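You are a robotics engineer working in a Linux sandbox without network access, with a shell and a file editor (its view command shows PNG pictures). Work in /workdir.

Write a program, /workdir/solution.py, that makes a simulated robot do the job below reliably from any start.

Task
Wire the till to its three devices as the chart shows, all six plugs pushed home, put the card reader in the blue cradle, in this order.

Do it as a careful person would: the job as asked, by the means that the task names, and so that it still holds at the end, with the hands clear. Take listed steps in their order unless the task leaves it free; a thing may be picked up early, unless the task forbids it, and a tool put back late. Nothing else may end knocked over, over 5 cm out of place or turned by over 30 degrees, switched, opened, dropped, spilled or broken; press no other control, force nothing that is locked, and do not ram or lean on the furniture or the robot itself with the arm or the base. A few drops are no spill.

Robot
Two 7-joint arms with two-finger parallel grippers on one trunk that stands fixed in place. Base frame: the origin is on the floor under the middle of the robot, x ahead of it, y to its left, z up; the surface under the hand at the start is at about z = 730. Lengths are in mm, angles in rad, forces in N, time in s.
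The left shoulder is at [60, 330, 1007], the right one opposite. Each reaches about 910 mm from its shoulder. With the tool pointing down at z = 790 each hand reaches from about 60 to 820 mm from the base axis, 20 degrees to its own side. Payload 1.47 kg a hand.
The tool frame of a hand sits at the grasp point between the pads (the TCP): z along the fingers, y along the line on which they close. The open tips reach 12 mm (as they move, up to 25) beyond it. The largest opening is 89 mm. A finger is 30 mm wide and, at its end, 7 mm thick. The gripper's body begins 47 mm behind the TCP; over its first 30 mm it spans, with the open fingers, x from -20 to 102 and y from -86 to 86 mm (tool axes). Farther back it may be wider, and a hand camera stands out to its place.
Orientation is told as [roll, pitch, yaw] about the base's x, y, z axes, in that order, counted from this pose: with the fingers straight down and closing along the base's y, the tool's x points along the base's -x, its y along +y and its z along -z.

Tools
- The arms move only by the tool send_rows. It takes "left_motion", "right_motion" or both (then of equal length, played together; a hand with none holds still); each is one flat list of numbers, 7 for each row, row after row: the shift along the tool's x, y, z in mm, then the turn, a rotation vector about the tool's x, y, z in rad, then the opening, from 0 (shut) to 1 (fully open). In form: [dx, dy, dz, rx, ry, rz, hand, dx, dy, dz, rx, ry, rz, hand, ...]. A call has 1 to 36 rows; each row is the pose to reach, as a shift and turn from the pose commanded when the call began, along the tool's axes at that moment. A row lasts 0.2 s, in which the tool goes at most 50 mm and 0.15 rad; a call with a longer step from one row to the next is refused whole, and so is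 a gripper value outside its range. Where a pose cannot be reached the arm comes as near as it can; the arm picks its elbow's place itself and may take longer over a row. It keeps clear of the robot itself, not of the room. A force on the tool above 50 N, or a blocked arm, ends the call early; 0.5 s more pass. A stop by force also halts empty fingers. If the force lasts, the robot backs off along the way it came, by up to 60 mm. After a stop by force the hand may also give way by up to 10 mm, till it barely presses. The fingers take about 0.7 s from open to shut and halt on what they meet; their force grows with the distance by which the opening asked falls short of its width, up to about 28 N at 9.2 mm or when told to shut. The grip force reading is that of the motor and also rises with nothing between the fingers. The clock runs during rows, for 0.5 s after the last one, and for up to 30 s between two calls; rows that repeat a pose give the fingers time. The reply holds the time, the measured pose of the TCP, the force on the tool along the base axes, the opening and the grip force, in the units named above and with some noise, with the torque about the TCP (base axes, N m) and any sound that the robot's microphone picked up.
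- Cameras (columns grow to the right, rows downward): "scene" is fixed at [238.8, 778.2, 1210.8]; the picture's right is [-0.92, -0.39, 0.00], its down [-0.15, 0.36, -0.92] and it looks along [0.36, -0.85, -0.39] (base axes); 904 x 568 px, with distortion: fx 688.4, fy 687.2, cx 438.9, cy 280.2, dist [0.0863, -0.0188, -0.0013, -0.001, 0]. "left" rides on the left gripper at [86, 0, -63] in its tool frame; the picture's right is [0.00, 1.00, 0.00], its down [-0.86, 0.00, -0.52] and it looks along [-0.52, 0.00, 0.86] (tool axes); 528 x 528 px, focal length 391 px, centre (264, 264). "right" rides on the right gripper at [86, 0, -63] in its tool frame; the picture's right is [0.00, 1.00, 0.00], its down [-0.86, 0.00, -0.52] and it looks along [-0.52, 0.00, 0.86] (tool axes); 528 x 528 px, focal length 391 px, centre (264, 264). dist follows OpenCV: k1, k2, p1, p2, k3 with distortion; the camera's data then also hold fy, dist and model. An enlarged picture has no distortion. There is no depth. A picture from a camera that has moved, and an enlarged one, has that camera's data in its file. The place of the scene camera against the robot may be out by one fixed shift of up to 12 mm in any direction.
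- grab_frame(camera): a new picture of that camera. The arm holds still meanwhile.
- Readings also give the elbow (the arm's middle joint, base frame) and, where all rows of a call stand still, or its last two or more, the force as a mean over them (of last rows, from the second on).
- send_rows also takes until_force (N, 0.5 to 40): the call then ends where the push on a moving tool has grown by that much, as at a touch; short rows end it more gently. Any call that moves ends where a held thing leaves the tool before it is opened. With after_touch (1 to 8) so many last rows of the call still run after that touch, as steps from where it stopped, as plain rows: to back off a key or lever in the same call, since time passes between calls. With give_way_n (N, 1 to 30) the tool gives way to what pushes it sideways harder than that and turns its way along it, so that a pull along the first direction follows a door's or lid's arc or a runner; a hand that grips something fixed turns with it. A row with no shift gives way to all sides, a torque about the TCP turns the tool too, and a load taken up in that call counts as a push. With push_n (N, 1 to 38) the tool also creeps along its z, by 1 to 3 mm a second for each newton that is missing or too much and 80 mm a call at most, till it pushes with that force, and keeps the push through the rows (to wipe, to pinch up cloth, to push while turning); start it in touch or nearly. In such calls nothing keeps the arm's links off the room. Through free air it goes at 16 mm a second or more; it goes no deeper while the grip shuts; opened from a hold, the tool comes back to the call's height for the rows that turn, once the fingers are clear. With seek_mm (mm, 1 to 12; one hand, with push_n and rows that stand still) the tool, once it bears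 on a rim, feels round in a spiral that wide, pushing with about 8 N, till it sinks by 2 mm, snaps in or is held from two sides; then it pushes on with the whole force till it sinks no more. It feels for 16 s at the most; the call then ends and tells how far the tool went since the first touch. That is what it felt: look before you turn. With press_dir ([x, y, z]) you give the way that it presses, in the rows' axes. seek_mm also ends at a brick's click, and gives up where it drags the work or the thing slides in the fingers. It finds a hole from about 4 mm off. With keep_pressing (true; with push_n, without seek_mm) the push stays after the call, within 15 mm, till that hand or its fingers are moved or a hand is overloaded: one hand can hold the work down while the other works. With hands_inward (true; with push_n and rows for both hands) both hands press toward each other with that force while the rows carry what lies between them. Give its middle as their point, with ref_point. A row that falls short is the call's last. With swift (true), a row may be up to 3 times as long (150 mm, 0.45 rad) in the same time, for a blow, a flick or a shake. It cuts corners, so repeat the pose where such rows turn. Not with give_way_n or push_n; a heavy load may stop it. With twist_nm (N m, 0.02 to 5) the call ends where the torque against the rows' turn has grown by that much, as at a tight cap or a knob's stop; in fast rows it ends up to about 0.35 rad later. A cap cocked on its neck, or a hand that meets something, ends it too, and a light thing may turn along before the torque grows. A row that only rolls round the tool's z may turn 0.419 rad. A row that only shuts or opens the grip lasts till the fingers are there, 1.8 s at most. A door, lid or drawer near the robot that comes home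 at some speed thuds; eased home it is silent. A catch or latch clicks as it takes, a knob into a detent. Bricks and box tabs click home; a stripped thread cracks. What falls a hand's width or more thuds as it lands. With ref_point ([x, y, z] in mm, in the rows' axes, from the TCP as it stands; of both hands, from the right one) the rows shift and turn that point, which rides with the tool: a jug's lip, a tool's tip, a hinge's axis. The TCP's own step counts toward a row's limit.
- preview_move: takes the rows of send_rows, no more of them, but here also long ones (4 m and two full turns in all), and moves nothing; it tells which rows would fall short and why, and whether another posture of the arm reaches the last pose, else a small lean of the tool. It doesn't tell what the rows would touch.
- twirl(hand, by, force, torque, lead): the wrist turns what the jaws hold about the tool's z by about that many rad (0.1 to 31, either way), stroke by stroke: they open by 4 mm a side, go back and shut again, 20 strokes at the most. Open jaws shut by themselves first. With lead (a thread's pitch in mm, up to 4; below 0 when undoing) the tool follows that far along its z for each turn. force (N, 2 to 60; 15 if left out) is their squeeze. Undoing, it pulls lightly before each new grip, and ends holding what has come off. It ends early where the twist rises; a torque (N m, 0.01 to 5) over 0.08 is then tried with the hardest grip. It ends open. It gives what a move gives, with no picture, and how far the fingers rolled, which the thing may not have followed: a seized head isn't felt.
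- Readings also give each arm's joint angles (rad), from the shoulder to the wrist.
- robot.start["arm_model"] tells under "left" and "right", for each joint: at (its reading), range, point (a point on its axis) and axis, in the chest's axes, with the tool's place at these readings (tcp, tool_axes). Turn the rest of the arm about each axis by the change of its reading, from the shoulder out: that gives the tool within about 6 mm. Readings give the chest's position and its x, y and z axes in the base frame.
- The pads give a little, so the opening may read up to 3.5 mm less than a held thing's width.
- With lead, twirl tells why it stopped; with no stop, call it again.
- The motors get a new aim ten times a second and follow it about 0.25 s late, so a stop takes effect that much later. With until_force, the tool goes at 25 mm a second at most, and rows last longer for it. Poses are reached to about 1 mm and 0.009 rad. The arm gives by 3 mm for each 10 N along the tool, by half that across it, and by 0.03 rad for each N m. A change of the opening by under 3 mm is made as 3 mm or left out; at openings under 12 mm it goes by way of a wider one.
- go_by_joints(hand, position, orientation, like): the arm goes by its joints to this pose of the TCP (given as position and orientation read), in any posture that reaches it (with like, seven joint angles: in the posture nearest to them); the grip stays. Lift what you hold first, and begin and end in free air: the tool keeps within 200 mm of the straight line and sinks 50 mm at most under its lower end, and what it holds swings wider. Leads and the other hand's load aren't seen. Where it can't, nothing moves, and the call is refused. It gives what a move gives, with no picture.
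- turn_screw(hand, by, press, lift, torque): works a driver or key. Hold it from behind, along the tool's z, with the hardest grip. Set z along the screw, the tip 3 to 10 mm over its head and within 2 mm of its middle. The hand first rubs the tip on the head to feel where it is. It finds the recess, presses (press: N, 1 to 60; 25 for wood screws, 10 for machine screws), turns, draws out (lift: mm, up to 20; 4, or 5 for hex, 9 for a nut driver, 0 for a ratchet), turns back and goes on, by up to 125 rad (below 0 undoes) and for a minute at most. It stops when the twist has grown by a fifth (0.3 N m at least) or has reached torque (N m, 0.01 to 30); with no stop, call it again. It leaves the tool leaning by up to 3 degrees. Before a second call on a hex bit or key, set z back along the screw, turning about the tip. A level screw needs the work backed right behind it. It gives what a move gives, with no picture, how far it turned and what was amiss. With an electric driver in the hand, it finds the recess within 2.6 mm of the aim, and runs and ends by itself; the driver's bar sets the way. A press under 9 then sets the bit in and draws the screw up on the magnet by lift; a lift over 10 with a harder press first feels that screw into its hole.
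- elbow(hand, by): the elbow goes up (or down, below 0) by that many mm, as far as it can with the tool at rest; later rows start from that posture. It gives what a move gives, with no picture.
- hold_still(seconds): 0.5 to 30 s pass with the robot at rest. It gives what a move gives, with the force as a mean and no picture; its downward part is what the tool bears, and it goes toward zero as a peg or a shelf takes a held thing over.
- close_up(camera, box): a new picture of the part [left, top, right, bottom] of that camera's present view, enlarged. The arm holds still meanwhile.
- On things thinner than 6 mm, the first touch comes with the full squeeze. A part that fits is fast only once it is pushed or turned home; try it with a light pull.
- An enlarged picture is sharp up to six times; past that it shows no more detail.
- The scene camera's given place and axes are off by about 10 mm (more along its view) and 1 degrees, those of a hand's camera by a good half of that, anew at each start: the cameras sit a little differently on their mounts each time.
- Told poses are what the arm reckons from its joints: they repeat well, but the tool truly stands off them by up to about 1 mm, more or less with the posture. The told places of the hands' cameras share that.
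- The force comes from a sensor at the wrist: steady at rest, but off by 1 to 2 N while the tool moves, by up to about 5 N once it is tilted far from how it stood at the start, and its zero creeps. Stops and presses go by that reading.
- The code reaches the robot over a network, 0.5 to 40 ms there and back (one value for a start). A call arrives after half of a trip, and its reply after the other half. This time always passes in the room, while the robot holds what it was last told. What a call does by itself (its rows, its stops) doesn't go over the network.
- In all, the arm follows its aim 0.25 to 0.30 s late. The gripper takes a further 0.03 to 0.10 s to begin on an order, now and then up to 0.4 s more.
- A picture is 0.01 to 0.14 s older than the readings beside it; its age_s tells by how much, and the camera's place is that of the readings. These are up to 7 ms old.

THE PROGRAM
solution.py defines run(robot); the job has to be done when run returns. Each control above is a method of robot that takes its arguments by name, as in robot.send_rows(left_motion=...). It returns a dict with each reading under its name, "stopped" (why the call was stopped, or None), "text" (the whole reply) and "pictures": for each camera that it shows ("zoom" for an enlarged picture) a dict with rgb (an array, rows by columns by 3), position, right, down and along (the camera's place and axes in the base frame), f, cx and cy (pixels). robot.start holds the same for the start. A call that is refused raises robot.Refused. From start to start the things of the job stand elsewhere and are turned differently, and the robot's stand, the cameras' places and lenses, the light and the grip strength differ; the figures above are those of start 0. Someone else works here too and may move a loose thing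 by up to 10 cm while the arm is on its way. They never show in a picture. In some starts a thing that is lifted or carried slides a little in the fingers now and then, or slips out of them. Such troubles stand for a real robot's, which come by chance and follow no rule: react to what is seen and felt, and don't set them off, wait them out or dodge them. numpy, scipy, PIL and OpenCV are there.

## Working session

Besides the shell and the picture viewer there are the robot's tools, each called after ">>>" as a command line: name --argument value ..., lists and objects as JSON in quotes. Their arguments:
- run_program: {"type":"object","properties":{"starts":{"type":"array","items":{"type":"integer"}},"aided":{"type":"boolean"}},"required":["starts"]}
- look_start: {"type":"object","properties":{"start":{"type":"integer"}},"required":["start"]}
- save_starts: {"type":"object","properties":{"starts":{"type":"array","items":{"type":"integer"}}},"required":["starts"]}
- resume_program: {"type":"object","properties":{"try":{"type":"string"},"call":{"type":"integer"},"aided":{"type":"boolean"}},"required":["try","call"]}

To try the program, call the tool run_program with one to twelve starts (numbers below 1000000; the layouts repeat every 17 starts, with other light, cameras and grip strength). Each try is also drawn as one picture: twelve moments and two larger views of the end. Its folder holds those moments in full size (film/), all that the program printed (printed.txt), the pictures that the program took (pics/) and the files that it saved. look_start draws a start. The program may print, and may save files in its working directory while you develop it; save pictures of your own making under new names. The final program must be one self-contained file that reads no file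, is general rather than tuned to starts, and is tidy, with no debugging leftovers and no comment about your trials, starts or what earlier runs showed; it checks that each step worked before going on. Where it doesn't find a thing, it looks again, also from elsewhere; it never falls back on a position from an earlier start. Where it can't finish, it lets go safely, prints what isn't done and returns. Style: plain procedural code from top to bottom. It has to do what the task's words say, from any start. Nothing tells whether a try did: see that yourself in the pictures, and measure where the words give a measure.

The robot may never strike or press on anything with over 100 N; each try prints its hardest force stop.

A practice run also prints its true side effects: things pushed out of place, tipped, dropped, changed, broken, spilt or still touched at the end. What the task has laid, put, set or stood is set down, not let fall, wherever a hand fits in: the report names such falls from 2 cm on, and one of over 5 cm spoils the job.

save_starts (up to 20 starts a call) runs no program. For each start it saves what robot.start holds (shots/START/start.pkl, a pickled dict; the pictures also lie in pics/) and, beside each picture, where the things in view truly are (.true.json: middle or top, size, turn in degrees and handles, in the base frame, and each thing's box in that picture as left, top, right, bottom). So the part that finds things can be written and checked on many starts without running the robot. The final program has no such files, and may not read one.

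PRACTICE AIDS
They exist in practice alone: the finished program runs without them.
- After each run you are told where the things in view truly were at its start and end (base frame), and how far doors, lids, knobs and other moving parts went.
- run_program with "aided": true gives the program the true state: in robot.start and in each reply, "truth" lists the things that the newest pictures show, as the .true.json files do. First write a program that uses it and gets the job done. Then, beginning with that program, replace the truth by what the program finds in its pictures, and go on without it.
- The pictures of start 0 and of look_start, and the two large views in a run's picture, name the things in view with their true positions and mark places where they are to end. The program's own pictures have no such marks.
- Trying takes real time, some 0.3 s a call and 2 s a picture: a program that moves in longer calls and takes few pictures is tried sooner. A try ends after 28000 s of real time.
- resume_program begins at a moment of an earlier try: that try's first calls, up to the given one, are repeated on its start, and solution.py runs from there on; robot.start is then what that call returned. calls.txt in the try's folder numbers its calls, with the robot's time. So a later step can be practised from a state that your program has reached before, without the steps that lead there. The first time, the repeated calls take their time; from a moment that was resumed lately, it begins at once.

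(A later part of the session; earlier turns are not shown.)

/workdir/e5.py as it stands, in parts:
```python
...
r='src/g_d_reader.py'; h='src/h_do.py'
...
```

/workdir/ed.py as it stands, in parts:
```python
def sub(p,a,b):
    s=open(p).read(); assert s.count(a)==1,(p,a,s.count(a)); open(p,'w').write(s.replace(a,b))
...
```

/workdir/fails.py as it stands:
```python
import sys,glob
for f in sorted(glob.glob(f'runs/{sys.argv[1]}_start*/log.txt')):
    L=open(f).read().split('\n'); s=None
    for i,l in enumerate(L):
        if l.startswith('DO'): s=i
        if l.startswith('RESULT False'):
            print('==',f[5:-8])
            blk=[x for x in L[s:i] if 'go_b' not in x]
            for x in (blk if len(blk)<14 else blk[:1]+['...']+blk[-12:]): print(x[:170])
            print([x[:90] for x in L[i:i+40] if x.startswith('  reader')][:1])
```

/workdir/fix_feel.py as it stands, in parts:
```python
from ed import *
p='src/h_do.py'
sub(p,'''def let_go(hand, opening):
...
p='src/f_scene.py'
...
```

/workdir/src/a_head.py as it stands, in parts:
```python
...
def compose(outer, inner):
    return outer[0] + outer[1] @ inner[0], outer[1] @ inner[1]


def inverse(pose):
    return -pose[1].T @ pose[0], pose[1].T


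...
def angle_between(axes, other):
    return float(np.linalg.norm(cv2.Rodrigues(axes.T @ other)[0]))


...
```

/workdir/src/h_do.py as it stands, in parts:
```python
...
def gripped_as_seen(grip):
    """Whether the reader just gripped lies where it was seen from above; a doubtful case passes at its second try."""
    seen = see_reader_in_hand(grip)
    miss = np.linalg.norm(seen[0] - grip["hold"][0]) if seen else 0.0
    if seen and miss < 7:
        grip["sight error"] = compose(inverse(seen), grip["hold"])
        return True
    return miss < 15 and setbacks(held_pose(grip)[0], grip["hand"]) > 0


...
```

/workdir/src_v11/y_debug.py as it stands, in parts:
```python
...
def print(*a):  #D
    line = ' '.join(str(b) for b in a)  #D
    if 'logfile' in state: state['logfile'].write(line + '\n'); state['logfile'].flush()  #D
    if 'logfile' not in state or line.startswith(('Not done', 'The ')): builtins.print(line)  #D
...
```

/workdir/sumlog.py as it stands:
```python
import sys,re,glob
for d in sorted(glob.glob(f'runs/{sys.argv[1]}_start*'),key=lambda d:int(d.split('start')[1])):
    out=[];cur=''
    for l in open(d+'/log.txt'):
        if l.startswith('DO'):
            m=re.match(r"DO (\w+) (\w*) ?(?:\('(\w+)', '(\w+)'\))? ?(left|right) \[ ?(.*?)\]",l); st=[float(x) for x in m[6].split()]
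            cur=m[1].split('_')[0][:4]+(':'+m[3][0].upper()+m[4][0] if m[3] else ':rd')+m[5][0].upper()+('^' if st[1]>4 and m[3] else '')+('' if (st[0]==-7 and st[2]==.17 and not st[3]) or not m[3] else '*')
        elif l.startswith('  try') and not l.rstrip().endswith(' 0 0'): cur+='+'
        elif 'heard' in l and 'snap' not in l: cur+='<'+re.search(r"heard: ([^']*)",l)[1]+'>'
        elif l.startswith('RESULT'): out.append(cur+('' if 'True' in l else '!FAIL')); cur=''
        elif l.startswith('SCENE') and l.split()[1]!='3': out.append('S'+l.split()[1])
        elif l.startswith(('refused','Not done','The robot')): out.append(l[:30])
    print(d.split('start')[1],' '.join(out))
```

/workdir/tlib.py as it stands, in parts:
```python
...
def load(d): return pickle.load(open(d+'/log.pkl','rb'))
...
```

```bash
cd /workdir && grep -n "DO \|saved" runs/029_start332/log.txt | sed -n 18,30p | cut -c1-140; ls runs/029_start332/pics | grep png | awk -F_ '$1>=470 && $1<=500' ; awk '/DO cradle/{c++} c==1' runs/029_start324/log.txt | grep -v "go_b" | sed -n 8,26p | cut -c1-170
```

```text
542:  saved d12_scene real 923
546:DO insert_plug blue ('blue', 'printer') left [-7.    1.2   0.17  0.  ] [589. 481. 737.]  call 411
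568:  saved d13_hand real 974
637:  saved d14_scene real 1049
640:DO insert_plug blue ('blue', 'till') left [-7.    1.2   0.33  0.  ] [661. 315. 738.]  call 475
674:  saved d15_scene real 1098
677:DO insert_plug blue ('blue', 'till') left [-7.    1.2   0.33  0.  ] [661. 315. 737.]  call 505
711:  saved d16_scene real 1149
715:DO pull_plug blue ('blue', 'till') left [0.  0.3 0.  0. ] [661. 315. 737.] [581. 315. 737.] call 535
752:  saved d17_scene real 1218
755:DO insert_plug blue ('blue', 'till') left [-7.    1.2   0.17  0.  ] [582. 310. 737.]  call 568
776:  saved d18_hand real 1261
880:  saved d19_scene real 1373
477_zoom.png
   818 r send [586.2, -504.7, 763.3] [0.0, -0.003, -2.573] F[0.1, -0.8, -0.4] w80.0 j3,7 -0.014,-0.894 {'until_force': 4.0}  
   820 r send [586.4, -504.7, 763.4] [0.001, -0.003, -2.571] F[-0.3, -0.8, 1.1] w56.0 j3,7 -0.014,-0.894   
  reader [ 583.1 -507.   742.8] -2.56 [0.04 0.04] 1.26 [0.57, 0.26, 0.05]
  reader in hand [-2.1 -2.7 -1.6] [ 0.031 -0.069  0.015]
   823 r send [585.6, -504.5, 800.1] [0.0, -0.005, -2.573] F[0.1, -1.1, -1.5] w56.0 j3,7 -0.016,-0.892 {'until_force': 5.5}  
   824 r send [578.7, -505.0, 800.3] [0.001, -0.003, -2.573] F[0.5, -0.8, -1.9] w56.0 j3,7 -0.016,-0.897 {'until_force': 5.5}  
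   834 r send [576.4, -263.7, 801.7] [0.024, -0.017, 0.002] F[0.4, -0.9, -1.9] w56.0 j3,7 0.55,-2.803 {'until_force': 5.5}  
  reader [ 579.  -262.6  781.3] -0.0 [-0.01 -0.02] 0.8 [0.06, 0.17, 0.03]
  reader in hand [ 1.7  1.5 -1.3] [ 0.019 -0.008  0.004]
   837 r send [577.1, -263.9, 818.9] [0.03, -0.084, 0.019] F[0.5, -0.9, -2.6] w56.0 j3,7 0.572,-2.829 {'until_force': 5.5}  
   843 r send [700.2, -264.0, 821.3] [0.027, -0.081, 0.019] F[0.7, -1.0, 1.2] w56.0 j3,7 0.487,-2.841 {'until_force': 5.5} stopped in row 6 (right hand): the force on the
   844 r send [699.9, -263.9, 823.3] [0.03, -0.082, 0.019] F[0.6, -1.2, -1.9] w56.0 j3,7 0.492,-2.843 {'until_force': 5.5}  
   849 r send [576.8, -263.6, 826.7] [0.026, -0.077, 0.019] F[0.5, -1.0, -2.3] w56.0 j3,7 0.592,-2.833 {'until_force': 5.5}  
   859 r send [577.3, -504.0, 826.4] [0.028, -0.075, -2.566] F[0.4, -0.9, -1.5] w56.0 j3,7 0.024,-0.799 {'until_force': 5.5}  
   860 r send [585.5, -503.6, 825.8] [0.037, -0.078, -2.566] F[0.4, -1.1, -1.9] w56.0 j3,7 0.023,-0.787 {'until_force': 5.5}  
   863 r send [585.4, -504.1, 772.2] [0.037, -0.078, -2.566] F[0.3, -0.8, -1.6] w56.0 j3,7 0.014,-0.771 {'until_force': 4.0} stopped in row 14 (right hand): the force on 
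   864 r send [585.5, -504.1, 772.3] [0.037, -0.078, -2.566] F[0.4, -0.6, 0.0] w79.6 j3,7 0.016,-0.771   
   866 r send [586.4, -502.2, 792.1] [0.037, -0.078, -2.566] F[0.2, -0.5, 0.0] w79.6 j3,7 0.019,-0.775 {'until_force': 8.0}  
   867 r send [588.9, -498.2, 842.0] [0.037, -0.078, -2.566] F[0.0, -0.1, -0.1] w79.6 j3,7 0.026,-0.782   
```

```bash
cd /workdir && cat > u5.py <<'EOF'
import glob,re,numpy as np
def nums(l): return [float(x) for x in re.findall(r'-?\d+\.?\d*(?:e-?\d+)?',l)]
for f in sorted(glob.glob('runs/02[0-9]_*/log.txt')):
    L=open(f).read().split('\n'); blk=[]
    for i,l in enumerate(L):
        if l.startswith('DO'): blk=[]; do=l.split()[1]
        if l.startswith('  reader in hand'): blk.append(nums(l)+nums(L[i-1])[-3:])
        if l.startswith('RESULT') and blk:
            b=np.array(blk); a=np.linalg.norm(b[:,3:6],axis=1); p=np.linalg.norm(b[:,:3],axis=1)
            if a[0]>0.025 or p[0]>3.5: print(f.split('/')[1],do[:5],l[7:8],' | '.join(f"{r[:3].tolist()} {r[3:6].tolist()} m{r[6:].max():.2f}" for r in b[:3]))
EOF
python u5.py; python - <<'EOF'
import cv2,glob
f=sorted(glob.glob('/workdir/runs/029_start332/pics/*_left.png'))
import json
c=[x for x in f if abs(json.load(open(x[:-4]+'.json'))['position'][1]-285)<40 and json.load(open(x[:-4]+'.json'))['position'][2]<930]
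print(c)
im=[cv2.imread(x) for x in c[-3:]]
cv2.imwrite('/workdir/m.jpg',cv2.hconcat(im)[::-1,::-1])
EOF
```

```text
020_start86 cradl T [-1.8, -0.2, -1.7] [0.006, -0.027, -0.005] m0.19 | [0.1, 0.5, -1.3] [0.006, -0.011, -0.002] m0.16 | [0.2, 0.5, -1.1] [0.007, -0.011, -0.002] m0.15
020_start88 cradl T [-2.9, -0.2, -3.1] [0.015, -0.022, 0.003] m0.21 | [2.7, 0.2, -7.8] [0.003, -0.018, -0.015] m0.19 | [2.9, 0.3, -3.2] [0.009, -0.018, 0.001] m0.18
020_start93 cradl F [-2.0, 1.0, -2.8] [0.011, -0.017, -0.002] m0.24
020_start93 cradl T [-1.4, -0.4, -1.9] [0.025, -0.012, -0.002] m0.23 | [1.1, 0.7, -1.1] [0.021, -0.007, -0.003] m0.15 | [1.2, 1.1, -1.1] [0.02, -0.007, -0.003] m0.15
020_start95 shift T [2.6, 2.8, -4.1] [-0.016, 0.038, 0.012] m0.16
021_start101 shift T [-1.5, -0.6, -2.2] [0.008, 0.027, 0.002] m0.21
021_start110 cradl T [-2.9, 0.6, -3.2] [0.016, -0.022, 0.004] m0.23 | [2.5, 0.3, -2.9] [0.018, -0.031, 0.001] m0.15 | [1.8, -0.0, -3.0] [0.014, -0.023, -0.002] m0.18
021_start113 cradl T [-3.1, -0.5, -2.1] [0.008, 0.019, -0.002] m0.22 | [1.0, 0.2, -2.2] [0.01, 0.013, -0.001] m0.15 | [1.5, 0.3, -4.9] [0.012, 0.019, 0.003] m0.18
029_start324 cradl F [-2.1, -2.7, -1.6] [0.031, -0.069, 0.015] m0.57 | [1.7, 1.5, -1.3] [0.019, -0.008, 0.004] m0.17
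029_start326 cradl T [-3.2, -0.0, -2.6] [0.007, -0.024, 0.0] m0.21 | [3.6, -1.1, -2.0] [-0.005, -0.02, -0.013] m0.19 | [5.1, -0.4, -2.8] [-0.002, -0.023, -0.005] m0.21
029_start333 shift T [0.8, 2.4, -2.6] [-0.008, 0.027, 0.004] m0.16
029_start334 cradl T [-4.4, 0.6, -3.0] [0.01, 0.024, -0.018] m0.21 | [2.3, 0.2, -1.2] [0.0, 0.012, 0.002] m0.16 | [4.6, 0.0, -2.4] [0.006, 0.022, -0.008] m0.15
['/workdir/runs/029_start332/pics/530_left.png', '/workdir/runs/029_start332/pics/561_left.png', '/workdir/runs/029_start332/pics/592_left.png', '/workdir/runs/029_start332/pics/626_left.png']
```

View /workdir/m.jpg

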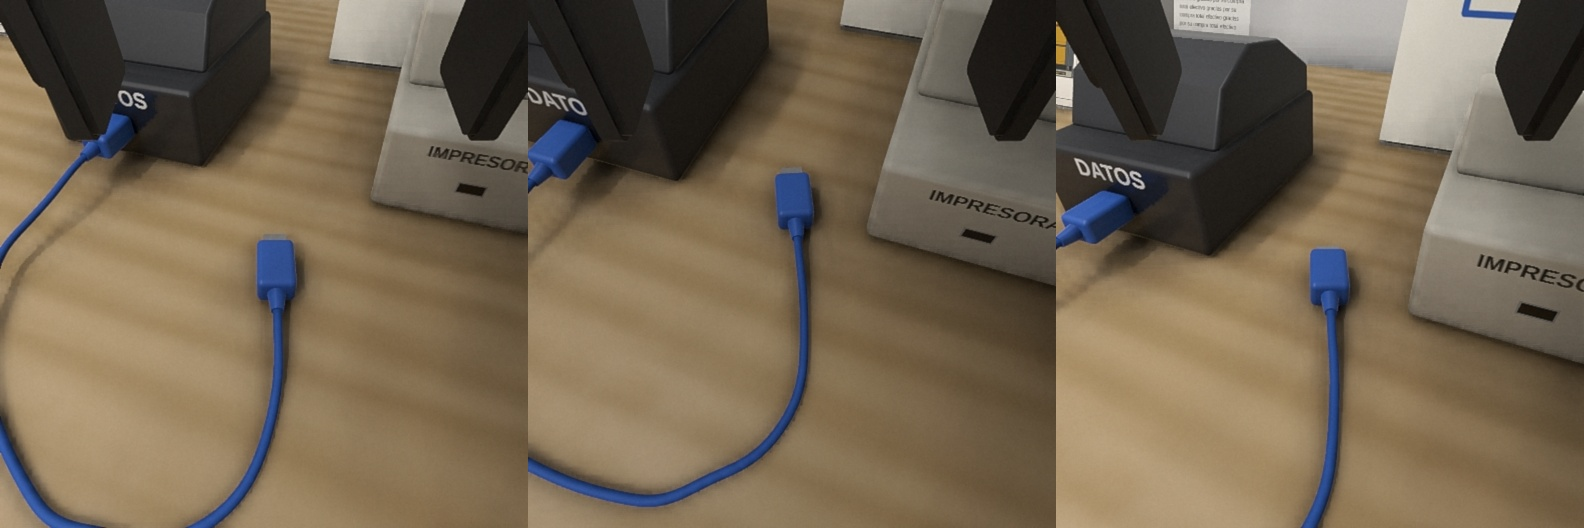

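```bash
cd /workdir && python - <<'EOF'
from ed import *
p='src/h_do.py'
sub(p,'''        grip["sight error"] = compose(inverse(seen), grip["hold"])
        return True
''','''        if angle_between(seen[1], grip["hold"][1]) < 0.045:
            grip["sight error"] = compose(inverse(seen), grip["hold"])
        return True
''')
EOF
./build.sh
```

```text
1980 solution.py
```

>>> run_program --starts '[336,337,338,339,340,341,342,343,344,345,346,347]'

```text
start 336: the program ran to its end; ended at 966 s after 754 calls; force stops 0; side effects: none; picture: runs/030_start336/film.png
truly, at the start (base frame, mm): blue lead middle [500.0, 355.0, 733.0]; blue plug middle [622.0, 408.0, 737.0], turned -109.0 degrees; blue plug middle [562.0, 238.0, 737.0], turned -109.0 degrees; yellow lead middle [611.0, 60.0, 733.0]; yellow plug middle [646.0, 202.0, 737.0], turned -62.0 degrees; yellow plug middle [749.0, 8.0, 737.0], turned -62.0 degrees; red lead middle [521.0, -92.0, 733.0]; red plug middle [577.0, 28.0, 737.0], turned -68.0 degrees; red plug middle [645.0, -139.0, 737.0], turned -68.0 degrees; card reader middle [610.0, -276.0, 744.0], turned 50.0 degrees; blue cradle top [793.0, -65.0, 760.0], turned -90.0 degrees
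truly, at the end (base frame, mm): blue lead middle [599.0, 333.0, 741.0]; blue plug middle [689.0, 440.0, 754.0], turned -90.0 degrees; blue plug middle [689.0, 225.0, 755.0], turned -90.0 degrees; yellow lead middle [611.0, -49.0, 744.0]; yellow plug middle [691.0, 75.0, 754.0], turned -89.0 degrees; yellow plug middle [691.0, -195.0, 754.0], turned -90.0 degrees; red lead middle [600.0, 40.0, 740.0]; red plug middle [690.0, 150.0, 754.0], turned -90.0 degrees; red plug middle [690.0, -65.0, 754.0], turned -90.0 degrees; card reader middle [790.0, -65.0, 774.0], turned 90.0 degrees; blue cradle top [793.0, -65.0, 760.0], turned -90.0 degrees; party whistle pack middle [597.0, -520.0, 787.0], turned -87.0 degrees; party balloon pack middle [597.0, -440.0, 787.0], turned -88.0 degrees; birthday candle pack middle [597.0, -600.0, 787.0], turned -94.0 degrees; birthday candle pack middle [663.0, -520.0, 787.0], turned -87.0 degrees; card tray middle [630.0, -520.0, 741.0], turned -90.0 degrees
The till is wired and the card reader lies in its cradle.

start 337: the program ran to its end; ended at 822 s after 653 calls; force stops 0; side effects: none; picture: runs/030_start337/film.png
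truly, at the start (base frame, mm): blue lead middle [556.0, 421.0, 733.0]; blue plug middle [660.0, 504.0, 737.0], turned -94.0 degrees; blue plug middle [646.0, 324.0, 737.0], turned -94.0 degrees; yellow lead middle [614.0, 12.0, 733.0]; yellow plug middle [665.0, 153.0, 737.0], turned -67.0 degrees; yellow plug middle [751.0, -50.0, 737.0], turned -67.0 degrees; red lead middle [509.0, -44.0, 733.0]; red plug middle [582.0, 67.0, 738.0], turned -76.0 degrees; red plug middle [624.0, -108.0, 737.0], turned -76.0 degrees; card reader middle [510.0, -302.0, 744.0], turned -12.0 degrees; blue cradle top [793.0, -115.0, 760.0], turned -90.0 degrees; party balloon pack middle [597.0, -490.0, 787.0], turned -88.0 degrees
truly, at the end (base frame, mm): blue lead middle [599.0, 283.0, 740.0]; blue plug middle [689.0, 390.0, 754.0], turned -90.0 degrees; blue plug middle [689.0, 175.0, 754.0], turned -90.0 degrees; yellow lead middle [602.0, -111.0, 740.0]; yellow plug middle [691.0, 25.0, 754.0], turned -90.0 degrees; yellow plug middle [691.0, -245.0, 754.0], turned -90.0 degrees; red lead middle [599.0, -8.0, 741.0]; red plug middle [690.0, 100.0, 754.0], turned -90.0 degrees; red plug middle [690.0, -115.0, 754.0], turned -90.0 degrees; card reader middle [794.0, -115.0, 774.0], turned 90.0 degrees; blue cradle top [793.0, -115.0, 760.0], turned -90.0 degrees; party balloon pack middle [597.0, -490.0, 787.0], turned -88.0 degrees; party whistle pack middle [597.0, -570.0, 787.0], turned -87.0 degrees; birthday candle pack middle [597.0, -650.0, 787.0], turned -94.0 degrees; party whistle pack middle [663.0, -490.0, 787.0], turned -88.0 degrees
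The till is wired and the card reader lies in its cradle.

start 338: the program ran to its end; ended at 944 s after 715 calls; force stops 0; side effects: none; picture: runs/030_start338/film.png
truly, at the start (base frame, mm): blue lead middle [622.0, 312.0, 733.0]; blue plug middle [642.0, 442.0, 737.0], turned -51.0 degrees; blue plug middle [754.0, 302.0, 737.0], turned -52.0 degrees; yellow lead middle [549.0, 248.0, 734.0]; yellow plug middle [689.0, 277.0, 738.0], turned -131.0 degrees; yellow plug middle [567.0, 94.0, 737.0], turned -126.0 degrees; red lead middle [520.0, -128.0, 733.0]; red plug middle [619.0, -39.0, 737.0], turned -91.0 degrees; red plug middle [615.0, -219.0, 737.0], turned -91.0 degrees; card reader middle [576.0, -293.0, 744.0], turned -111.0 degrees; blue cradle top [793.0, -115.0, 760.0], turned -90.0 degrees; party balloon pack middle [597.0, -490.0, 787.0], turned -88.0 degrees
truly, at the end (base frame, mm): blue lead middle [599.0, 283.0, 741.0]; blue plug middle [689.0, 390.0, 754.0], turned -90.0 degrees; blue plug middle [689.0, 175.0, 754.0], turned -91.0 degrees; yellow lead middle [601.0, -109.0, 742.0]; yellow plug middle [691.0, 25.0, 754.0], turned -90.0 degrees; yellow plug middle [691.0, -245.0, 754.0], turned -90.0 degrees; red lead middle [600.0, -7.0, 741.0]; red plug middle [690.0, 100.0, 754.0], turned -90.0 degrees; red plug middle [690.0, -115.0, 754.0], turned -90.0 degrees; card reader middle [793.0, -117.0, 774.0], turned -90.0 degrees; blue cradle top [793.0, -115.0, 760.0], turned -90.0 degrees; party balloon pack middle [597.0, -490.0, 787.0], turned -88.0 degrees; party whistle pack middle [597.0, -570.0, 787.0], turned -87.0 degrees; birthday candle pack middle [597.0, -650.0, 787.0], turned -94.0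 degrees
The till is wired and the card reader lies in its cradle.

start 339: the program ran to its end; ended at 956 s after 687 calls; force stops 0; side effects: none; picture: runs/030_start339/film.png
truly, at the start (base frame, mm): blue lead middle [559.0, 290.0, 733.0]; blue plug middle [671.0, 361.0, 737.0], turned -101.0 degrees; blue plug middle [636.0, 184.0, 737.0], turned -101.0 degrees; yellow lead middle [498.0, -146.0, 734.0]; yellow plug middle [605.0, -38.0, 737.0], turned -89.0 degrees; yellow plug middle [595.0, -258.0, 737.0], turned -92.0 degrees; red lead middle [501.0, -278.0, 733.0]; red plug middle [584.0, -179.0, 737.0], turned -82.0 degrees; red plug middle [612.0, -356.0, 737.0], turned -85.0 degrees; card reader middle [629.0, -432.0, 744.0], turned -89.0 degrees; blue cradle top [793.0, -265.0, 760.0], turned -90.0 degrees
truly, at the end (base frame, mm): blue lead middle [599.0, 133.0, 740.0]; blue plug middle [690.0, 240.0, 754.0], turned -90.0 degrees; blue plug middle [689.0, 25.0, 754.0], turned -90.0 degrees; yellow lead middle [601.0, -259.0, 742.0]; yellow plug middle [691.0, -125.0, 754.0], turned -90.0 degrees; yellow plug middle [691.0, -395.0, 754.0], turned -90.0 degrees; red lead middle [599.0, -157.0, 741.0]; red plug middle [690.0, -50.0, 754.0], turned -90.0 degrees; red plug middle [690.0, -265.0, 754.0], turned -90.0 degrees; card reader middle [792.0, -265.0, 774.0], turned -90.0 degrees; blue cradle top [793.0, -265.0, 760.0], turned -90.0 degrees; tomato price ticket middle [529.0, 575.0, 757.0], turned -90.0 degrees; breadcrumb price ticket middle [529.0, 650.0, 757.0], turned -90.0 degrees; ticket holder middle [530.0, 650.0, 738.0], turned -90.0 degrees; party balloon pack middle [597.0, -640.0, 787.0],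 turned -88.0 degrees; party whistle pack middle [597.0, -720.0, 787.0], turned -87.0 degrees
The till is wired and the card reader lies in its cradle.

start 340: the program ran to its end; ended at 782 s after 624 calls; force stops 0; side effects: none; picture: runs/030_start340/film.png
truly, at the start (base frame, mm): blue lead middle [467.0, 225.0, 733.0]; blue plug middle [561.0, 318.0, 737.0], turned -88.0 degrees; blue plug middle [566.0, 138.0, 737.0], turned -88.0 degrees; yellow lead middle [422.0, 53.0, 734.0]; yellow plug middle [501.0, 181.0, 738.0], turned -79.0 degrees; yellow plug middle [544.0, -35.0, 737.0], turned -79.0 degrees; red lead middle [442.0, -166.0, 733.0]; red plug middle [568.0, -125.0, 737.0], turned -115.0 degrees; red plug middle [491.0, -288.0, 737.0], turned -115.0 degrees; card reader middle [613.0, -397.0, 744.0], turned -63.0 degrees; blue cradle top [743.0, -165.0, 760.0], turned -90.0 degrees
truly, at the end (base frame, mm): blue lead middle [549.0, 233.0, 740.0]; blue plug middle [639.0, 340.0, 754.0], turned -90.0 degrees; blue plug middle [639.0, 125.0, 754.0], turned -90.0 degrees; yellow lead middle [551.0, -159.0, 742.0]; yellow plug middle [641.0, -295.0, 754.0], turned -90.0 degrees; red lead middle [549.0, -57.0, 740.0]; red plug middle [640.0, 50.0, 754.0], turned -90.0 degrees; party balloon pack middle [547.0, -540.0, 787.0], turned -88.0 degrees; party whistle pack middle [547.0, -620.0, 787.0], turned -87.0 degrees; birthday candle pack middle [547.0, -700.0, 787.0], turned -94.0 degrees; party whistle pack middle [613.0, -540.0, 787.0], turned -88.0 degrees; birthday candle pack middle [613.0, -620.0, 787.0], turned -87.0 degrees; card tray middle [580.0, -620.0, 741.0], turned -90.0 degrees; party balloon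 pack middle [613.0, -700.0, 787.0], turned -94.0 degrees
The till is wired and the card reader lies in its cradle.

start 341: the program ran to its end; ended at 799 s after 619 calls; force stops 0; side effects: none; picture: runs/030_start341/film.png
truly, at the start (base frame, mm): blue lead middle [409.0, 279.0, 733.0]; blue plug middle [538.0, 309.0, 737.0], turned -120.0 degrees; blue plug middle [448.0, 153.0, 737.0], turned -120.0 degrees; yellow lead middle [546.0, 57.0, 733.0]; yellow plug middle [676.0, 131.0, 737.0], turned -108.0 degrees; yellow plug middle [609.0, -79.0, 737.0], turned -108.0 degrees; red lead middle [509.0, -243.0, 733.0]; red plug middle [618.0, -168.0, 737.0], turned -98.0 degrees; red plug middle [592.0, -346.0, 737.0], turned -98.0 degrees; card reader middle [585.0, -506.0, 744.0], turned 123.0 degrees; blue cradle top [743.0, -265.0, 760.0], turned -90.0 degrees
truly, at the end (base frame, mm): blue lead middle [549.0, 132.0, 740.0]; blue plug middle [639.0, 240.0, 754.0], turned -90.0 degrees; blue plug middle [639.0, 25.0, 754.0], turned -90.0 degrees; yellow lead middle [551.0, -259.0, 742.0]; yellow plug middle [641.0, -125.0, 754.0], turned -90.0 degrees; yellow plug middle [641.0, -395.0, 754.0], turned -90.0 degrees; red lead middle [549.0, -158.0, 741.0]; red plug middle [640.0, -50.0, 754.0], turned -90.0 degrees; red plug middle [640.0, -265.0, 754.0], turned -90.0 degrees; card reader middle [744.0, -265.0, 774.0], turned -90.0 degrees; blue cradle top [743.0, -265.0, 760.0], turned -90.0 degrees; tomato price ticket middle [479.0, 575.0, 757.0], turned -90.0 degrees; breadcrumb price ticket middle [479.0, 650.0, 757.0], turned -90.0 degrees; ticket holder middle [480.0, 650.0, 738.0], turned -90.0 degrees; party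 balloon pack middle [547.0, -640.0, 787.0], turned -88.0 degrees; party whistle pack middle [547.0, -720.0, 787.0], turned -87.0 degrees
The till is wired and the card reader lies in its cradle.

start 342: the program ran to its end; ended at 918 s after 697 calls; force stops 0; side effects: none; picture: runs/030_start342/film.png
truly, at the start (base frame, mm): blue lead middle [573.0, 341.0, 733.0]; blue plug middle [680.0, 419.0, 737.0], turned -97.0 degrees; blue plug middle [658.0, 240.0, 737.0], turned -97.0 degrees; yellow lead middle [449.0, -22.0, 733.0]; yellow plug middle [506.0, 116.0, 737.0], turned -70.0 degrees; yellow plug middle [583.0, -90.0, 737.0], turned -68.0 degrees; red lead middle [483.0, -87.0, 734.0]; red plug middle [569.0, 11.0, 737.0], turned -85.0 degrees; red plug middle [590.0, -167.0, 737.0], turned -85.0 degrees; card reader middle [579.0, -381.0, 744.0], turned -175.0 degrees; blue cradle top [743.0, -165.0, 760.0], turned -90.0 degrees
truly, at the end (base frame, mm): blue lead middle [549.0, 233.0, 740.0]; blue plug middle [639.0, 340.0, 754.0], turned -90.0 degrees; blue plug middle [639.0, 125.0, 754.0], turned -90.0 degrees; yellow lead middle [551.0, -159.0, 742.0]; yellow plug middle [641.0, -25.0, 754.0], turned -90.0 degrees; yellow plug middle [641.0, -295.0, 754.0], turned -90.0 degrees; red lead middle [549.0, -58.0, 740.0]; red plug middle [640.0, 50.0, 754.0], turned -90.0 degrees; red plug middle [640.0, -165.0, 754.0], turned -90.0 degrees; card reader middle [744.0, -164.0, 774.0], turned -90.0 degrees; blue cradle top [743.0, -165.0, 760.0], turned -90.0 degrees; party balloon pack middle [547.0, -540.0, 787.0], turned -88.0 degrees; party whistle pack middle [547.0, -620.0, 787.0], turned -87.0 degrees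; birthday candle pack middle [547.0, -700.0, 787.0], turned -94.0 degrees; party whistle pack middle [613.0, -540.0, 787.0], turned -88.0 degrees; birthday candle pack middle [613.0, -620.0, 787.0], turned -87.0 degrees
The till is wired and the card reader lies in its cradle.

start 343: the program ran to its end; ended at 963 s after 725 calls; force stops 0; side effects: none; picture: runs/030_start343/film.png
truly, at the start (base frame, mm): blue lead middle [576.0, 265.0, 733.0]; blue plug middle [654.0, 372.0, 737.0], turned -79.0 degrees; blue plug middle [688.0, 195.0, 737.0], turned -79.0 degrees; yellow lead middle [536.0, -3.0, 733.0]; yellow plug middle [615.0, 124.0, 737.0], turned -79.0 degrees; yellow plug middle [656.0, -92.0, 737.0], turned -79.0 degrees; red lead middle [614.0, -173.0, 733.0]; red plug middle [754.0, -144.0, 737.0], turned -125.0 degrees; red plug middle [650.0, -291.0, 737.0], turned -125.0 degrees; card reader middle [654.0, -432.0, 744.0], turned 90.0 degrees; blue cradle top [793.0, -215.0, 760.0], turned -90.0 degrees; tomato price ticket middle [529.0, 625.0, 757.0], turned -90.0 degrees; breadcrumb price ticket middle [529.0, 700.0, 757.0], turned -90.0 degrees; ticket holder middle [530.0, 700.0, 738.0], turned -90.0 degrees
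truly, at the end (base frame, mm): blue lead middle [599.0, 183.0, 740.0]; blue plug middle [689.0, 290.0, 754.0], turned -90.0 degrees; blue plug middle [689.0, 75.0, 754.0], turned -90.0 degrees; yellow lead middle [601.0, -210.0, 743.0]; yellow plug middle [691.0, -75.0, 754.0], turned -90.0 degrees; yellow plug middle [691.0, -345.0, 754.0], turned -90.0 degrees; red lead middle [599.0, -120.0, 741.0]; red plug middle [690.0, 0.0, 754.0], turned -90.0 degrees; red plug middle [690.0, -215.0, 754.0], turned -90.0 degrees; card reader middle [795.0, -215.0, 774.0], turned -90.0 degrees; blue cradle top [793.0, -215.0, 760.0], turned -90.0 degrees; tomato price ticket middle [529.0, 625.0, 757.0], turned -90.0 degrees; party balloon pack middle [597.0, -590.0, 787.0], turned -88.0 degrees; breadcrumb price ticket middle [529.0, 700.0, 757.0], turned -90.0 degrees; ticket holder middle [530.0, 700.0, 738.0], turned -90.0 degrees; party whistle pack middle [597.0, -670.0, 787.0], turned -87.0 degrees
The till is wired and the card reader lies in its cradle.

start 344: the program ran to its end; ended at 880 s after 691 calls; force stops 0; side effects: none; picture: runs/030_start344/film.png
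truly, at the start (base frame, mm): blue lead middle [467.0, 110.0, 734.0]; blue plug middle [499.0, 239.0, 737.0], turned -56.0 degrees; blue plug middle [597.0, 88.0, 737.0], turned -57.0 degrees; yellow lead middle [518.0, 62.0, 733.0]; yellow plug middle [622.0, 170.0, 737.0], turned -91.0 degrees; yellow plug middle [619.0, -50.0, 737.0], turned -92.0 degrees; red lead middle [535.0, -360.0, 733.0]; red plug middle [604.0, -247.0, 737.0], turned -74.0 degrees; red plug middle [653.0, -420.0, 737.0], turned -74.0 degrees; card reader middle [563.0, -409.0, 747.0], turned 165.0 degrees; blue cradle top [743.0, -215.0, 760.0], turned -90.0 degrees
truly, at the end (base frame, mm): blue lead middle [549.0, 183.0, 740.0]; blue plug middle [639.0, 290.0, 754.0], turned -90.0 degrees; blue plug middle [639.0, 75.0, 754.0], turned -90.0 degrees; yellow lead middle [551.0, -210.0, 742.0]; yellow plug middle [641.0, -75.0, 754.0], turned -90.0 degrees; yellow plug middle [641.0, -345.0, 754.0], turned -90.0 degrees; red lead middle [549.0, -108.0, 740.0]; red plug middle [640.0, 0.0, 754.0], turned -90.0 degrees; red plug middle [640.0, -215.0, 754.0], turned -90.0 degrees; card reader middle [743.0, -216.0, 774.0], turned -90.0 degrees; blue cradle top [743.0, -215.0, 760.0], turned -90.0 degrees; party balloon pack middle [547.0, -590.0, 787.0], turned -88.0 degrees; party whistle pack middle [547.0, -670.0, 787.0], turned -87.0 degrees; party whistle pack middle [613.0, -590.0, 787.0], turned -88.0 degrees; birthday candle pack middle [547.0, -750.0, 787.0], turned -94.0 degrees; birthday candle pack middle [613.0, -670.0, 787.0], turned -87.0 degrees
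The till is wired and the card reader lies in its cradle.

start 345: the program ran to its end; ended at 834 s after 654 calls; force stops 0; side effects: none; picture: runs/030_start345/film.png
truly, at the start (base frame, mm): blue lead middle [488.0, 331.0, 733.0]; blue plug middle [538.0, 454.0, 737.0], turned -65.0 degrees; blue plug middle [613.0, 290.0, 737.0], turned -65.0 degrees; yellow lead middle [466.0, -38.0, 734.0]; yellow plug middle [584.0, 55.0, 737.0], turned -99.0 degrees; yellow plug middle [550.0, -162.0, 738.0], turned -99.0 degrees; red lead middle [508.0, -152.0, 733.0]; red plug middle [624.0, -88.0, 737.0], turned -104.0 degrees; red plug middle [580.0, -263.0, 737.0], turned -104.0 degrees; card reader middle [530.0, -371.0, 744.0], turned -179.0 degrees; blue cradle top [743.0, -165.0, 760.0], turned -90.0 degrees; party balloon pack middle [547.0, -540.0, 787.0], turned -88.0 degrees
truly, at the end (base frame, mm): blue lead middle [549.0, 233.0, 741.0]; blue plug middle [639.0, 340.0, 754.0], turned -90.0 degrees; blue plug middle [639.0, 125.0, 754.0], turned -90.0 degrees; red lead middle [549.0, -58.0, 741.0]; red plug middle [640.0, 50.0, 754.0], turned -90.0 degrees; party balloon pack middle [547.0, -540.0, 787.0], turned -88.0 degrees; party whistle pack middle [547.0, -620.0, 787.0], turned -87.0 degrees; birthday candle pack middle [547.0, -700.0, 787.0], turned -94.0 degrees; party whistle pack middle [613.0, -540.0, 787.0], turned -88.0 degrees; birthday candle pack middle [613.0, -620.0, 787.0], turned -87.0 degrees; card tray middle [580.0, -620.0, 741.0], turned -90.0 degrees; party balloon pack middle [613.0, -700.0, 787.0], turned -94.0 degrees
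The till is wired and the card reader lies in its cradle.

start 346: the program ran to its end; ended at 882 s after 640 calls; force stops 0; side effects: none; picture: runs/030_start346/film.png
truly, at the start (base frame, mm): blue lead middle [452.0, 562.0, 733.0]; blue plug middle [580.0, 595.0, 737.0], turned -118.0 degrees; blue plug middle [494.0, 437.0, 737.0], turned -118.0 degrees; yellow lead middle [386.0, 138.0, 730.0]; yellow plug middle [440.0, 278.0, 737.0], turned -69.0 degrees; yellow plug middle [520.0, 73.0, 737.0], turned -69.0 degrees; red lead middle [528.0, -6.0, 734.0]; red plug middle [633.0, 87.0, 737.0], turned -94.0 degrees; red plug middle [621.0, -93.0, 737.0], turned -94.0 degrees; card reader middle [594.0, -213.0, 744.0], turned 76.0 degrees; blue cradle top [743.0, 35.0, 760.0], turned -90.0 degrees; party balloon pack middle [547.0, -340.0, 787.0], turned -88.0 degrees; party whistle pack middle [613.0, -340.0, 787.0], turned -88.0 degrees
truly, at the end (base frame, mm): blue lead middle [549.0, 433.0, 741.0]; blue plug middle [639.0, 540.0, 754.0], turned -90.0 degrees; blue plug middle [639.0, 325.0, 754.0], turned -90.0 degrees; yellow lead middle [551.0, 41.0, 743.0]; yellow plug middle [641.0, 175.0, 754.0], turned -90.0 degrees; yellow plug middle [641.0, -95.0, 754.0], turned -90.0 degrees; red lead middle [548.0, 134.0, 741.0]; red plug middle [640.0, 250.0, 754.0], turned -90.0 degrees; red plug middle [640.0, 35.0, 754.0], turned -90.0 degrees; card reader middle [740.0, 35.0, 774.0], turned 90.0 degrees; blue cradle top [743.0, 35.0, 760.0], turned -90.0 degrees; birthday candle pack middle [547.0, -500.0, 787.0], turned -94.0 degrees; party whistle pack middle [547.0, -420.0, 787.0], turned -87.0 degrees; party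 balloon pack middle [547.0, -340.0, 787.0], turned -88.0 degrees; party balloon pack middle [613.0, -500.0, 787.0], turned -94.0 degrees; birthday candle pack middle [613.0, -420.0, 787.0], turned -87.0 degrees
The till is wired and the card reader lies in its cradle.

start 347: the program ran to its end; ended at 913 s after 714 calls; force stops 0; side effects: none; picture: runs/030_start347/film.png
truly, at the start (base frame, mm): blue lead middle [562.0, 333.0, 733.0]; blue plug middle [661.0, 421.0, 737.0], turned -91.0 degrees; blue plug middle [657.0, 241.0, 737.0], turned -91.0 degrees; yellow lead middle [512.0, 34.0, 733.0]; yellow plug middle [579.0, 168.0, 737.0], turned -74.0 degrees; yellow plug middle [641.0, -43.0, 737.0], turned -74.0 degrees; red lead middle [562.0, -226.0, 733.0]; red plug middle [661.0, -138.0, 737.0], turned -92.0 degrees; red plug middle [656.0, -318.0, 737.0], turned -92.0 degrees; card reader middle [552.0, -427.0, 744.0], turned 168.0 degrees; blue cradle top [793.0, -215.0, 760.0], turned -90.0 degrees
truly, at the end (base frame, mm): blue lead middle [599.0, 183.0, 740.0]; blue plug middle [689.0, 290.0, 754.0], turned -90.0 degrees; blue plug middle [689.0, 75.0, 754.0], turned -90.0 degrees; yellow lead middle [601.0, -210.0, 742.0]; yellow plug middle [691.0, -75.0, 754.0], turned -90.0 degrees; yellow plug middle [691.0, -345.0, 754.0], turned -90.0 degrees; red lead middle [599.0, -108.0, 740.0]; red plug middle [690.0, 0.0, 754.0], turned -90.0 degrees; red plug middle [690.0, -215.0, 754.0], turned -90.0 degrees; card reader middle [792.0, -214.0, 774.0], turned -90.0 degrees; blue cradle top [793.0, -215.0, 760.0], turned -90.0 degrees; tomato price ticket middle [529.0, 625.0, 757.0], turned -90.0 degrees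; party balloon pack middle [597.0, -590.0, 787.0], turned -88.0 degrees; breadcrumb price ticket middle [529.0, 700.0, 757.0], turned -90.0 degrees; ticket holder middle [530.0, 700.0, 738.0], turned -90.0 degrees; party whistle pack middle [597.0, -670.0, 787.0], turned -87.0 degrees
The till is wired and the card reader lies in its cradle.
```

```bash
cd /workdir; python sumlog.py 030; python fails.py 030 | cut -c1-150 | head -70; python endview.py 030 336,340,345,346
```

```text
336 shif:rdR shif:RtL inse:RcR shif:YtL shif:RtL inse:BpL inse:YtR pull:YsR* inse:YsR inse:RtL inse:BtL crad:rdR!FAIL crad:rdR
337 inse:BpL pull:YsR* shif:RtL inse:YtL inse:BtL shif:RcR^* inse:YsR inse:RcR inse:RtL crad:rdR
338 shif:rdR!FAIL shif:rdR inse:RtL shif:YtL shif:YsR inse:RcR inse:YtL inse:YsR inse:BtL* inse:BpL crad:rdR!FAIL crad:rdR
339 shif:rdR shif:YtL shif:YsR inse:RtL inse:RcR inse:YtR inse:YsR shif:BtL inse:BpL inse:BtR crad:rdR
340 shif:YsL shif:RcR inse:RtR inse:RcR inse:YtL inse:BtL inse:YsR inse:BpL crad:rdR
341 shif:YsL inse:RtR shif:YsL inse:RcR inse:YtL inse:BtR inse:BpL inse:YsR crad:rdR
342 shif:rdR shif:RcL pull:BpL* shif:YsL inse:RcR inse:RtL inse:YtL inse:YsR inse:BpL inse:BtL crad:rdR
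343 inse:BpL shif:BtL shif:YtR pull:RtL* shif:YsR* inse:RtR inse:RcR shif:YsL inse:YtR inse:YsR inse:BtR crad:rdR
344 shif:rdR inse:BpL shif:BtR shif:YtL shif:YsL inse:RtR inse:RcR inse:YtL inse:BtR inse:YsR crad:rdR
345 shif:rdR shif:YsL inse:YtL inse:RcR shif:BtL inse:RtR inse:YsR inse:BpL inse:BtR crad:rdR
346 inse:BtL inse:RtL inse:BpL pull:YsL* inse:RtL^ inse:RcR inse:YtL inse:YsR crad:rdL
347 shif:rdR!FAIL shif:rdR shif:YtL shif:BtL inse:BpL inse:RcR shif:YsL inse:RtR inse:BtL inse:YtR inse:YsR crad:rdR
== 030_start336
DO cradle_reader   right [ 0.   11.5   0.48  1.  ] [ 600. -321.  742.]  call 673
...
   860 r send [566.4, -301.0, 826.2] [0.002, -0.484, -0.518] F[0.1, -0.2, 0.0] w80.0 j3,7 -0.033,-1.662   
   861 r send [578.2, -307.0, 799.4] [-0.002, -0.473, -0.515] F[0.2, -0.2, 0.0] w80.0 j3,7 -0.061,-1.607   
   863 r send [589.3, -315.3, 774.3] [0.002, -0.483, -0.518] F[0.0, -0.2, 0.0] w80.0 j3,7 -0.12,-1.499 {'until_force': 4.0}  
   864 r send [591.7, -315.4, 767.9] [0.002, -0.483, -0.518] F[0.1, -0.2, 0.0] w80.0 j3,7 -0.129,-1.478 {'until_force': 4.0}  
   865 r send [592.0, -315.3, 768.1] [-0.002, -0.483, -0.517] F[-0.1, -0.6, -0.1] w56.0 j3,7 -0.127,-1.482   
  reader [ 598.6 -319.6  744. ] 2.63 [0. 0.] 1.69 [0.3, 0.73, 0.21]
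  reader [ 598.6 -319.6  744. ] 2.63 [0. 0.] 1.69 [0.3, 0.73, 0.21]
  reader [ 598.6 -319.6  744. ] 2.63 [0. 0.] 1.69 [0.3, 0.73, 0.21]
  reader [ 598.6 -319.6  744. ] 2.63 [0. 0.] 1.69 [0.3, 0.73, 0.21]
   868 r send [592.1, -315.2, 768.1] [-0.002, -0.483, -0.517] F[0.2, -0.4, 0.0] w79.6 j3,7 -0.126,-1.482   
   870 r send [583.8, -311.1, 785.9] [-0.002, -0.483, -0.517] F[-0.1, -0.4, 0.0] w79.6 j3,7 -0.098,-1.532 {'until_force': 8.0}  
   871 r send [563.3, -299.5, 829.8] [-0.002, -0.483, -0.517] F[-0.2, -0.4, 0.0] w79.6 j3,7 -0.023,-1.67   
['  reader [ 599.7 -321.3  742.1] 2.62 [-0.  0.] 0.16 [0.0, 0.06, 0.04]']
== 030_start338
DO shift_reader   right [ 0.  11.5  0.   1. ] [ 579. -296.  742.] [ 527. -402.  744.] call 80
...
   123 r send [575.9, -293.7, 827.6] [-0.002, 0.002, 2.775] F[0.0, -0.1, 0.0] w80.1 j3,7 0.0,0.436   
   124 r send [576.8, -293.4, 798.0] [0.004, -0.002, 2.766] F[0.1, 0.0, 0.1] w80.1 j3,7 -0.003,0.45   
   126 r send [577.2, -293.9, 769.4] [-0.002, -0.007, 2.775] F[-0.1, 0.0, 0.0] w80.1 j3,7 0.002,0.429 {'until_force': 4.0}  
   127 r send [576.1, -293.6, 762.8] [-0.004, 0.005, 2.775] F[0.0, -0.1, 0.0] w80.1 j3,7 0.0,0.436 {'until_force': 4.0}  
   129 r send [576.1, -293.6, 762.9] [-0.004, 0.005, 2.775] F[-0.5, -0.2, 0.9] w56.1 j3,7 0.0,0.436   
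  reader [ 566.1 -290.2  743.5] -0.38 [-0.05  0.  ] 2.54 [1.0, 0.66, 0.96]
  reader [ 554.2 -285.4  744.6] -0.37 [ 0.15 -0.06] 2.54 [0.95, 0.74, 0.97]
  reader [ 562.2 -288.4  743.4] -0.37 [ 0.05 -0.03] 2.54 [0.87, 0.83, 0.97]
  reader [ 559.5 -287.5  743.3] -0.38 [ 0.09 -0.06] 2.54 [0.88, 0.84, 0.96]
   132 r send [576.0, -293.6, 762.9] [-0.004, 0.005, 2.775] F[-0.2, 0.2, 0.1] w80.4 j3,7 0.0,0.436   
   133 r send [576.2, -293.5, 783.1] [-0.004, 0.005, 2.775] F[-0.2, 0.0, 0.0] w80.4 j3,7 -0.002,0.436 {'until_force': 8.0}  
   134 r send [575.2, -293.3, 833.2] [-0.004, 0.005, 2.775] F[-0.3, -0.2, -0.1] w80.4 j3,7 -0.002,0.436   
['  reader [ 578.9 -296.   741.8] -0.37 [-0.01  0.01] 0.44 [0.0, 0.09, 0.02]']
== 030_start338
DO cradle_reader   right [ 0.   11.5   0.33  0.  ] [ 528. -403.  743.]  call 634
...
  reaim [-0.   1.2  0. ] 0.004 0.0
   831 r send [500.5, -402.2, 827.9] [0.001, -0.335, -0.012] F[-0.5, 0.0, 0.0] w80.1 j3,7 -1.695,-2.517   
   832 r send [510.1, -401.5, 799.3] [0.002, -0.328, -0.01] F[-0.6, 0.2, -0.6] w80.1 j3,7 -1.906,-2.431   
   833 r send [519.6, -402.7, 774.6] [0.002, -0.33, -0.009] F[-0.5, 0.0, -0.3] w80.1 j3,7 -2.044,-2.34 {'until_force': 4.0}  
   835 r send [520.9, -401.7, 766.4] [0.003, -0.33, -0.01] F[-0.5, -0.1, -0.1] w80.1 j3,7 -2.077,-2.307 {'until_force': 4.0}  
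   836 r send [520.8, -401.6, 766.5] [0.003, -0.33, -0.009] F[-0.2, -0.2, 0.1] w56.1 j3,7 -2.077,-2.309   
  reader [ 528.8 -401.9  743.4] -0.0 [-0.01  0.  ] 1.12 [0.17, 0.22, 0.06]
  reader in hand [0.5 0.4 0.4] [ 0.001 -0.007  0.006]
   840 r send [520.4, -401.3, 800.4] [0.003, -0.33, -0.009] F[-0.6, 0.2, -0.1] w0.0 j3,7 -1.927,-2.436 {'until_force': 5.5} stopped in row 2 (right ha
   841 r send [520.3, -401.5, 800.2] [0.002, -0.33, -0.009] F[-0.6, 0.2, -0.1] w80.4 j3,7 -1.927,-2.436   
   843 r send [513.6, -401.3, 818.7] [0.002, -0.33, -0.009] F[-0.5, 0.1, -0.2] w80.4 j3,7 -1.801,-2.498 {'until_force': 8.0}  
   844 r send [497.3, -401.4, 867.0] [0.002, -0.33, -0.009] F[-0.5, 0.2, -0.3] w80.4 j3,7 -1.452,-2.609   
['  reader [ 526.9 -399.9  742.6] 0.01 [-0.01 -0.02] 0.41 [0.01, 0.13, 0.02]']
== 030_start347
DO shift_reader   right [ 0.  11.5  0.   1. ] [ 553. -427.  741.] [ 512. -502.  745.] call 80
...
   122 r send [551.8, -429.8, 829.2] [0.002, 0.003, 1.344] F[0.0, -0.1, 0.1] w79.5 j3,7 0.0,1.6   
   124 r send [551.5, -430.9, 797.9] [0.0, 0.003, 1.344] F[-0.1, -0.2, 0.1] w79.5 j3,7 -0.003,1.599   
   126 r send [552.4, -429.7, 770.8] [-0.002, -0.005, 1.353] F[-0.1, -0.1, 0.0] w79.5 j3,7 0.0,1.581 {'until_force': 4.0}  
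   127 r send [552.2, -430.0, 763.9] [0.0, 0.004, 1.344] F[-0.2, -0.1, -0.1] w79.5 j3,7 -0.009,1.599 {'until_force': 4.0}  
   129 r send [552.2, -430.0, 764.1] [0.0, 0.005, 1.344] F[-0.6, 0.1, 0.6] w55.9 j3,7 -0.009,1.6   
  reader [ 553.6 -427.9  743.1] -1.8 [-0.01 -0.02] 2.18 [0.18, 0.18, 1.11]
  reader [ 553.7 -423.3  743. ] -1.79 [-0.05 -0.19] 2.18 [0.56, 0.77, 1.17]
  reader [ 553.8 -426.2  742. ] -1.81 [-0.02 -0.03] 2.18 [0.16, 0.21, 1.07]
  reader [ 554.1 -422.6  744.7] -1.79 [-0.04 -0.19] 2.18 [0.28, 0.81, 1.18]
   132 r send [552.2, -430.0, 764.1] [0.0, 0.004, 1.344] F[0.0, 0.1, 0.0] w80.3 j3,7 -0.009,1.6   
   134 r send [551.8, -430.3, 784.1] [0.0, 0.004, 1.344] F[0.1, 0.1, 0.0] w80.3 j3,7 -0.012,1.599 {'until_force': 8.0}  
   135 r send [552.0, -430.1, 834.3] [0.0, 0.004, 1.344] F[0.0, -0.1, 0.0] w80.3 j3,7 -0.017,1.597   
['  reader [ 554.2 -427.4  741.4] -1.8 [ 0.01 -0.01] 0.86 [0.01, 0.12, 0.03]']
```

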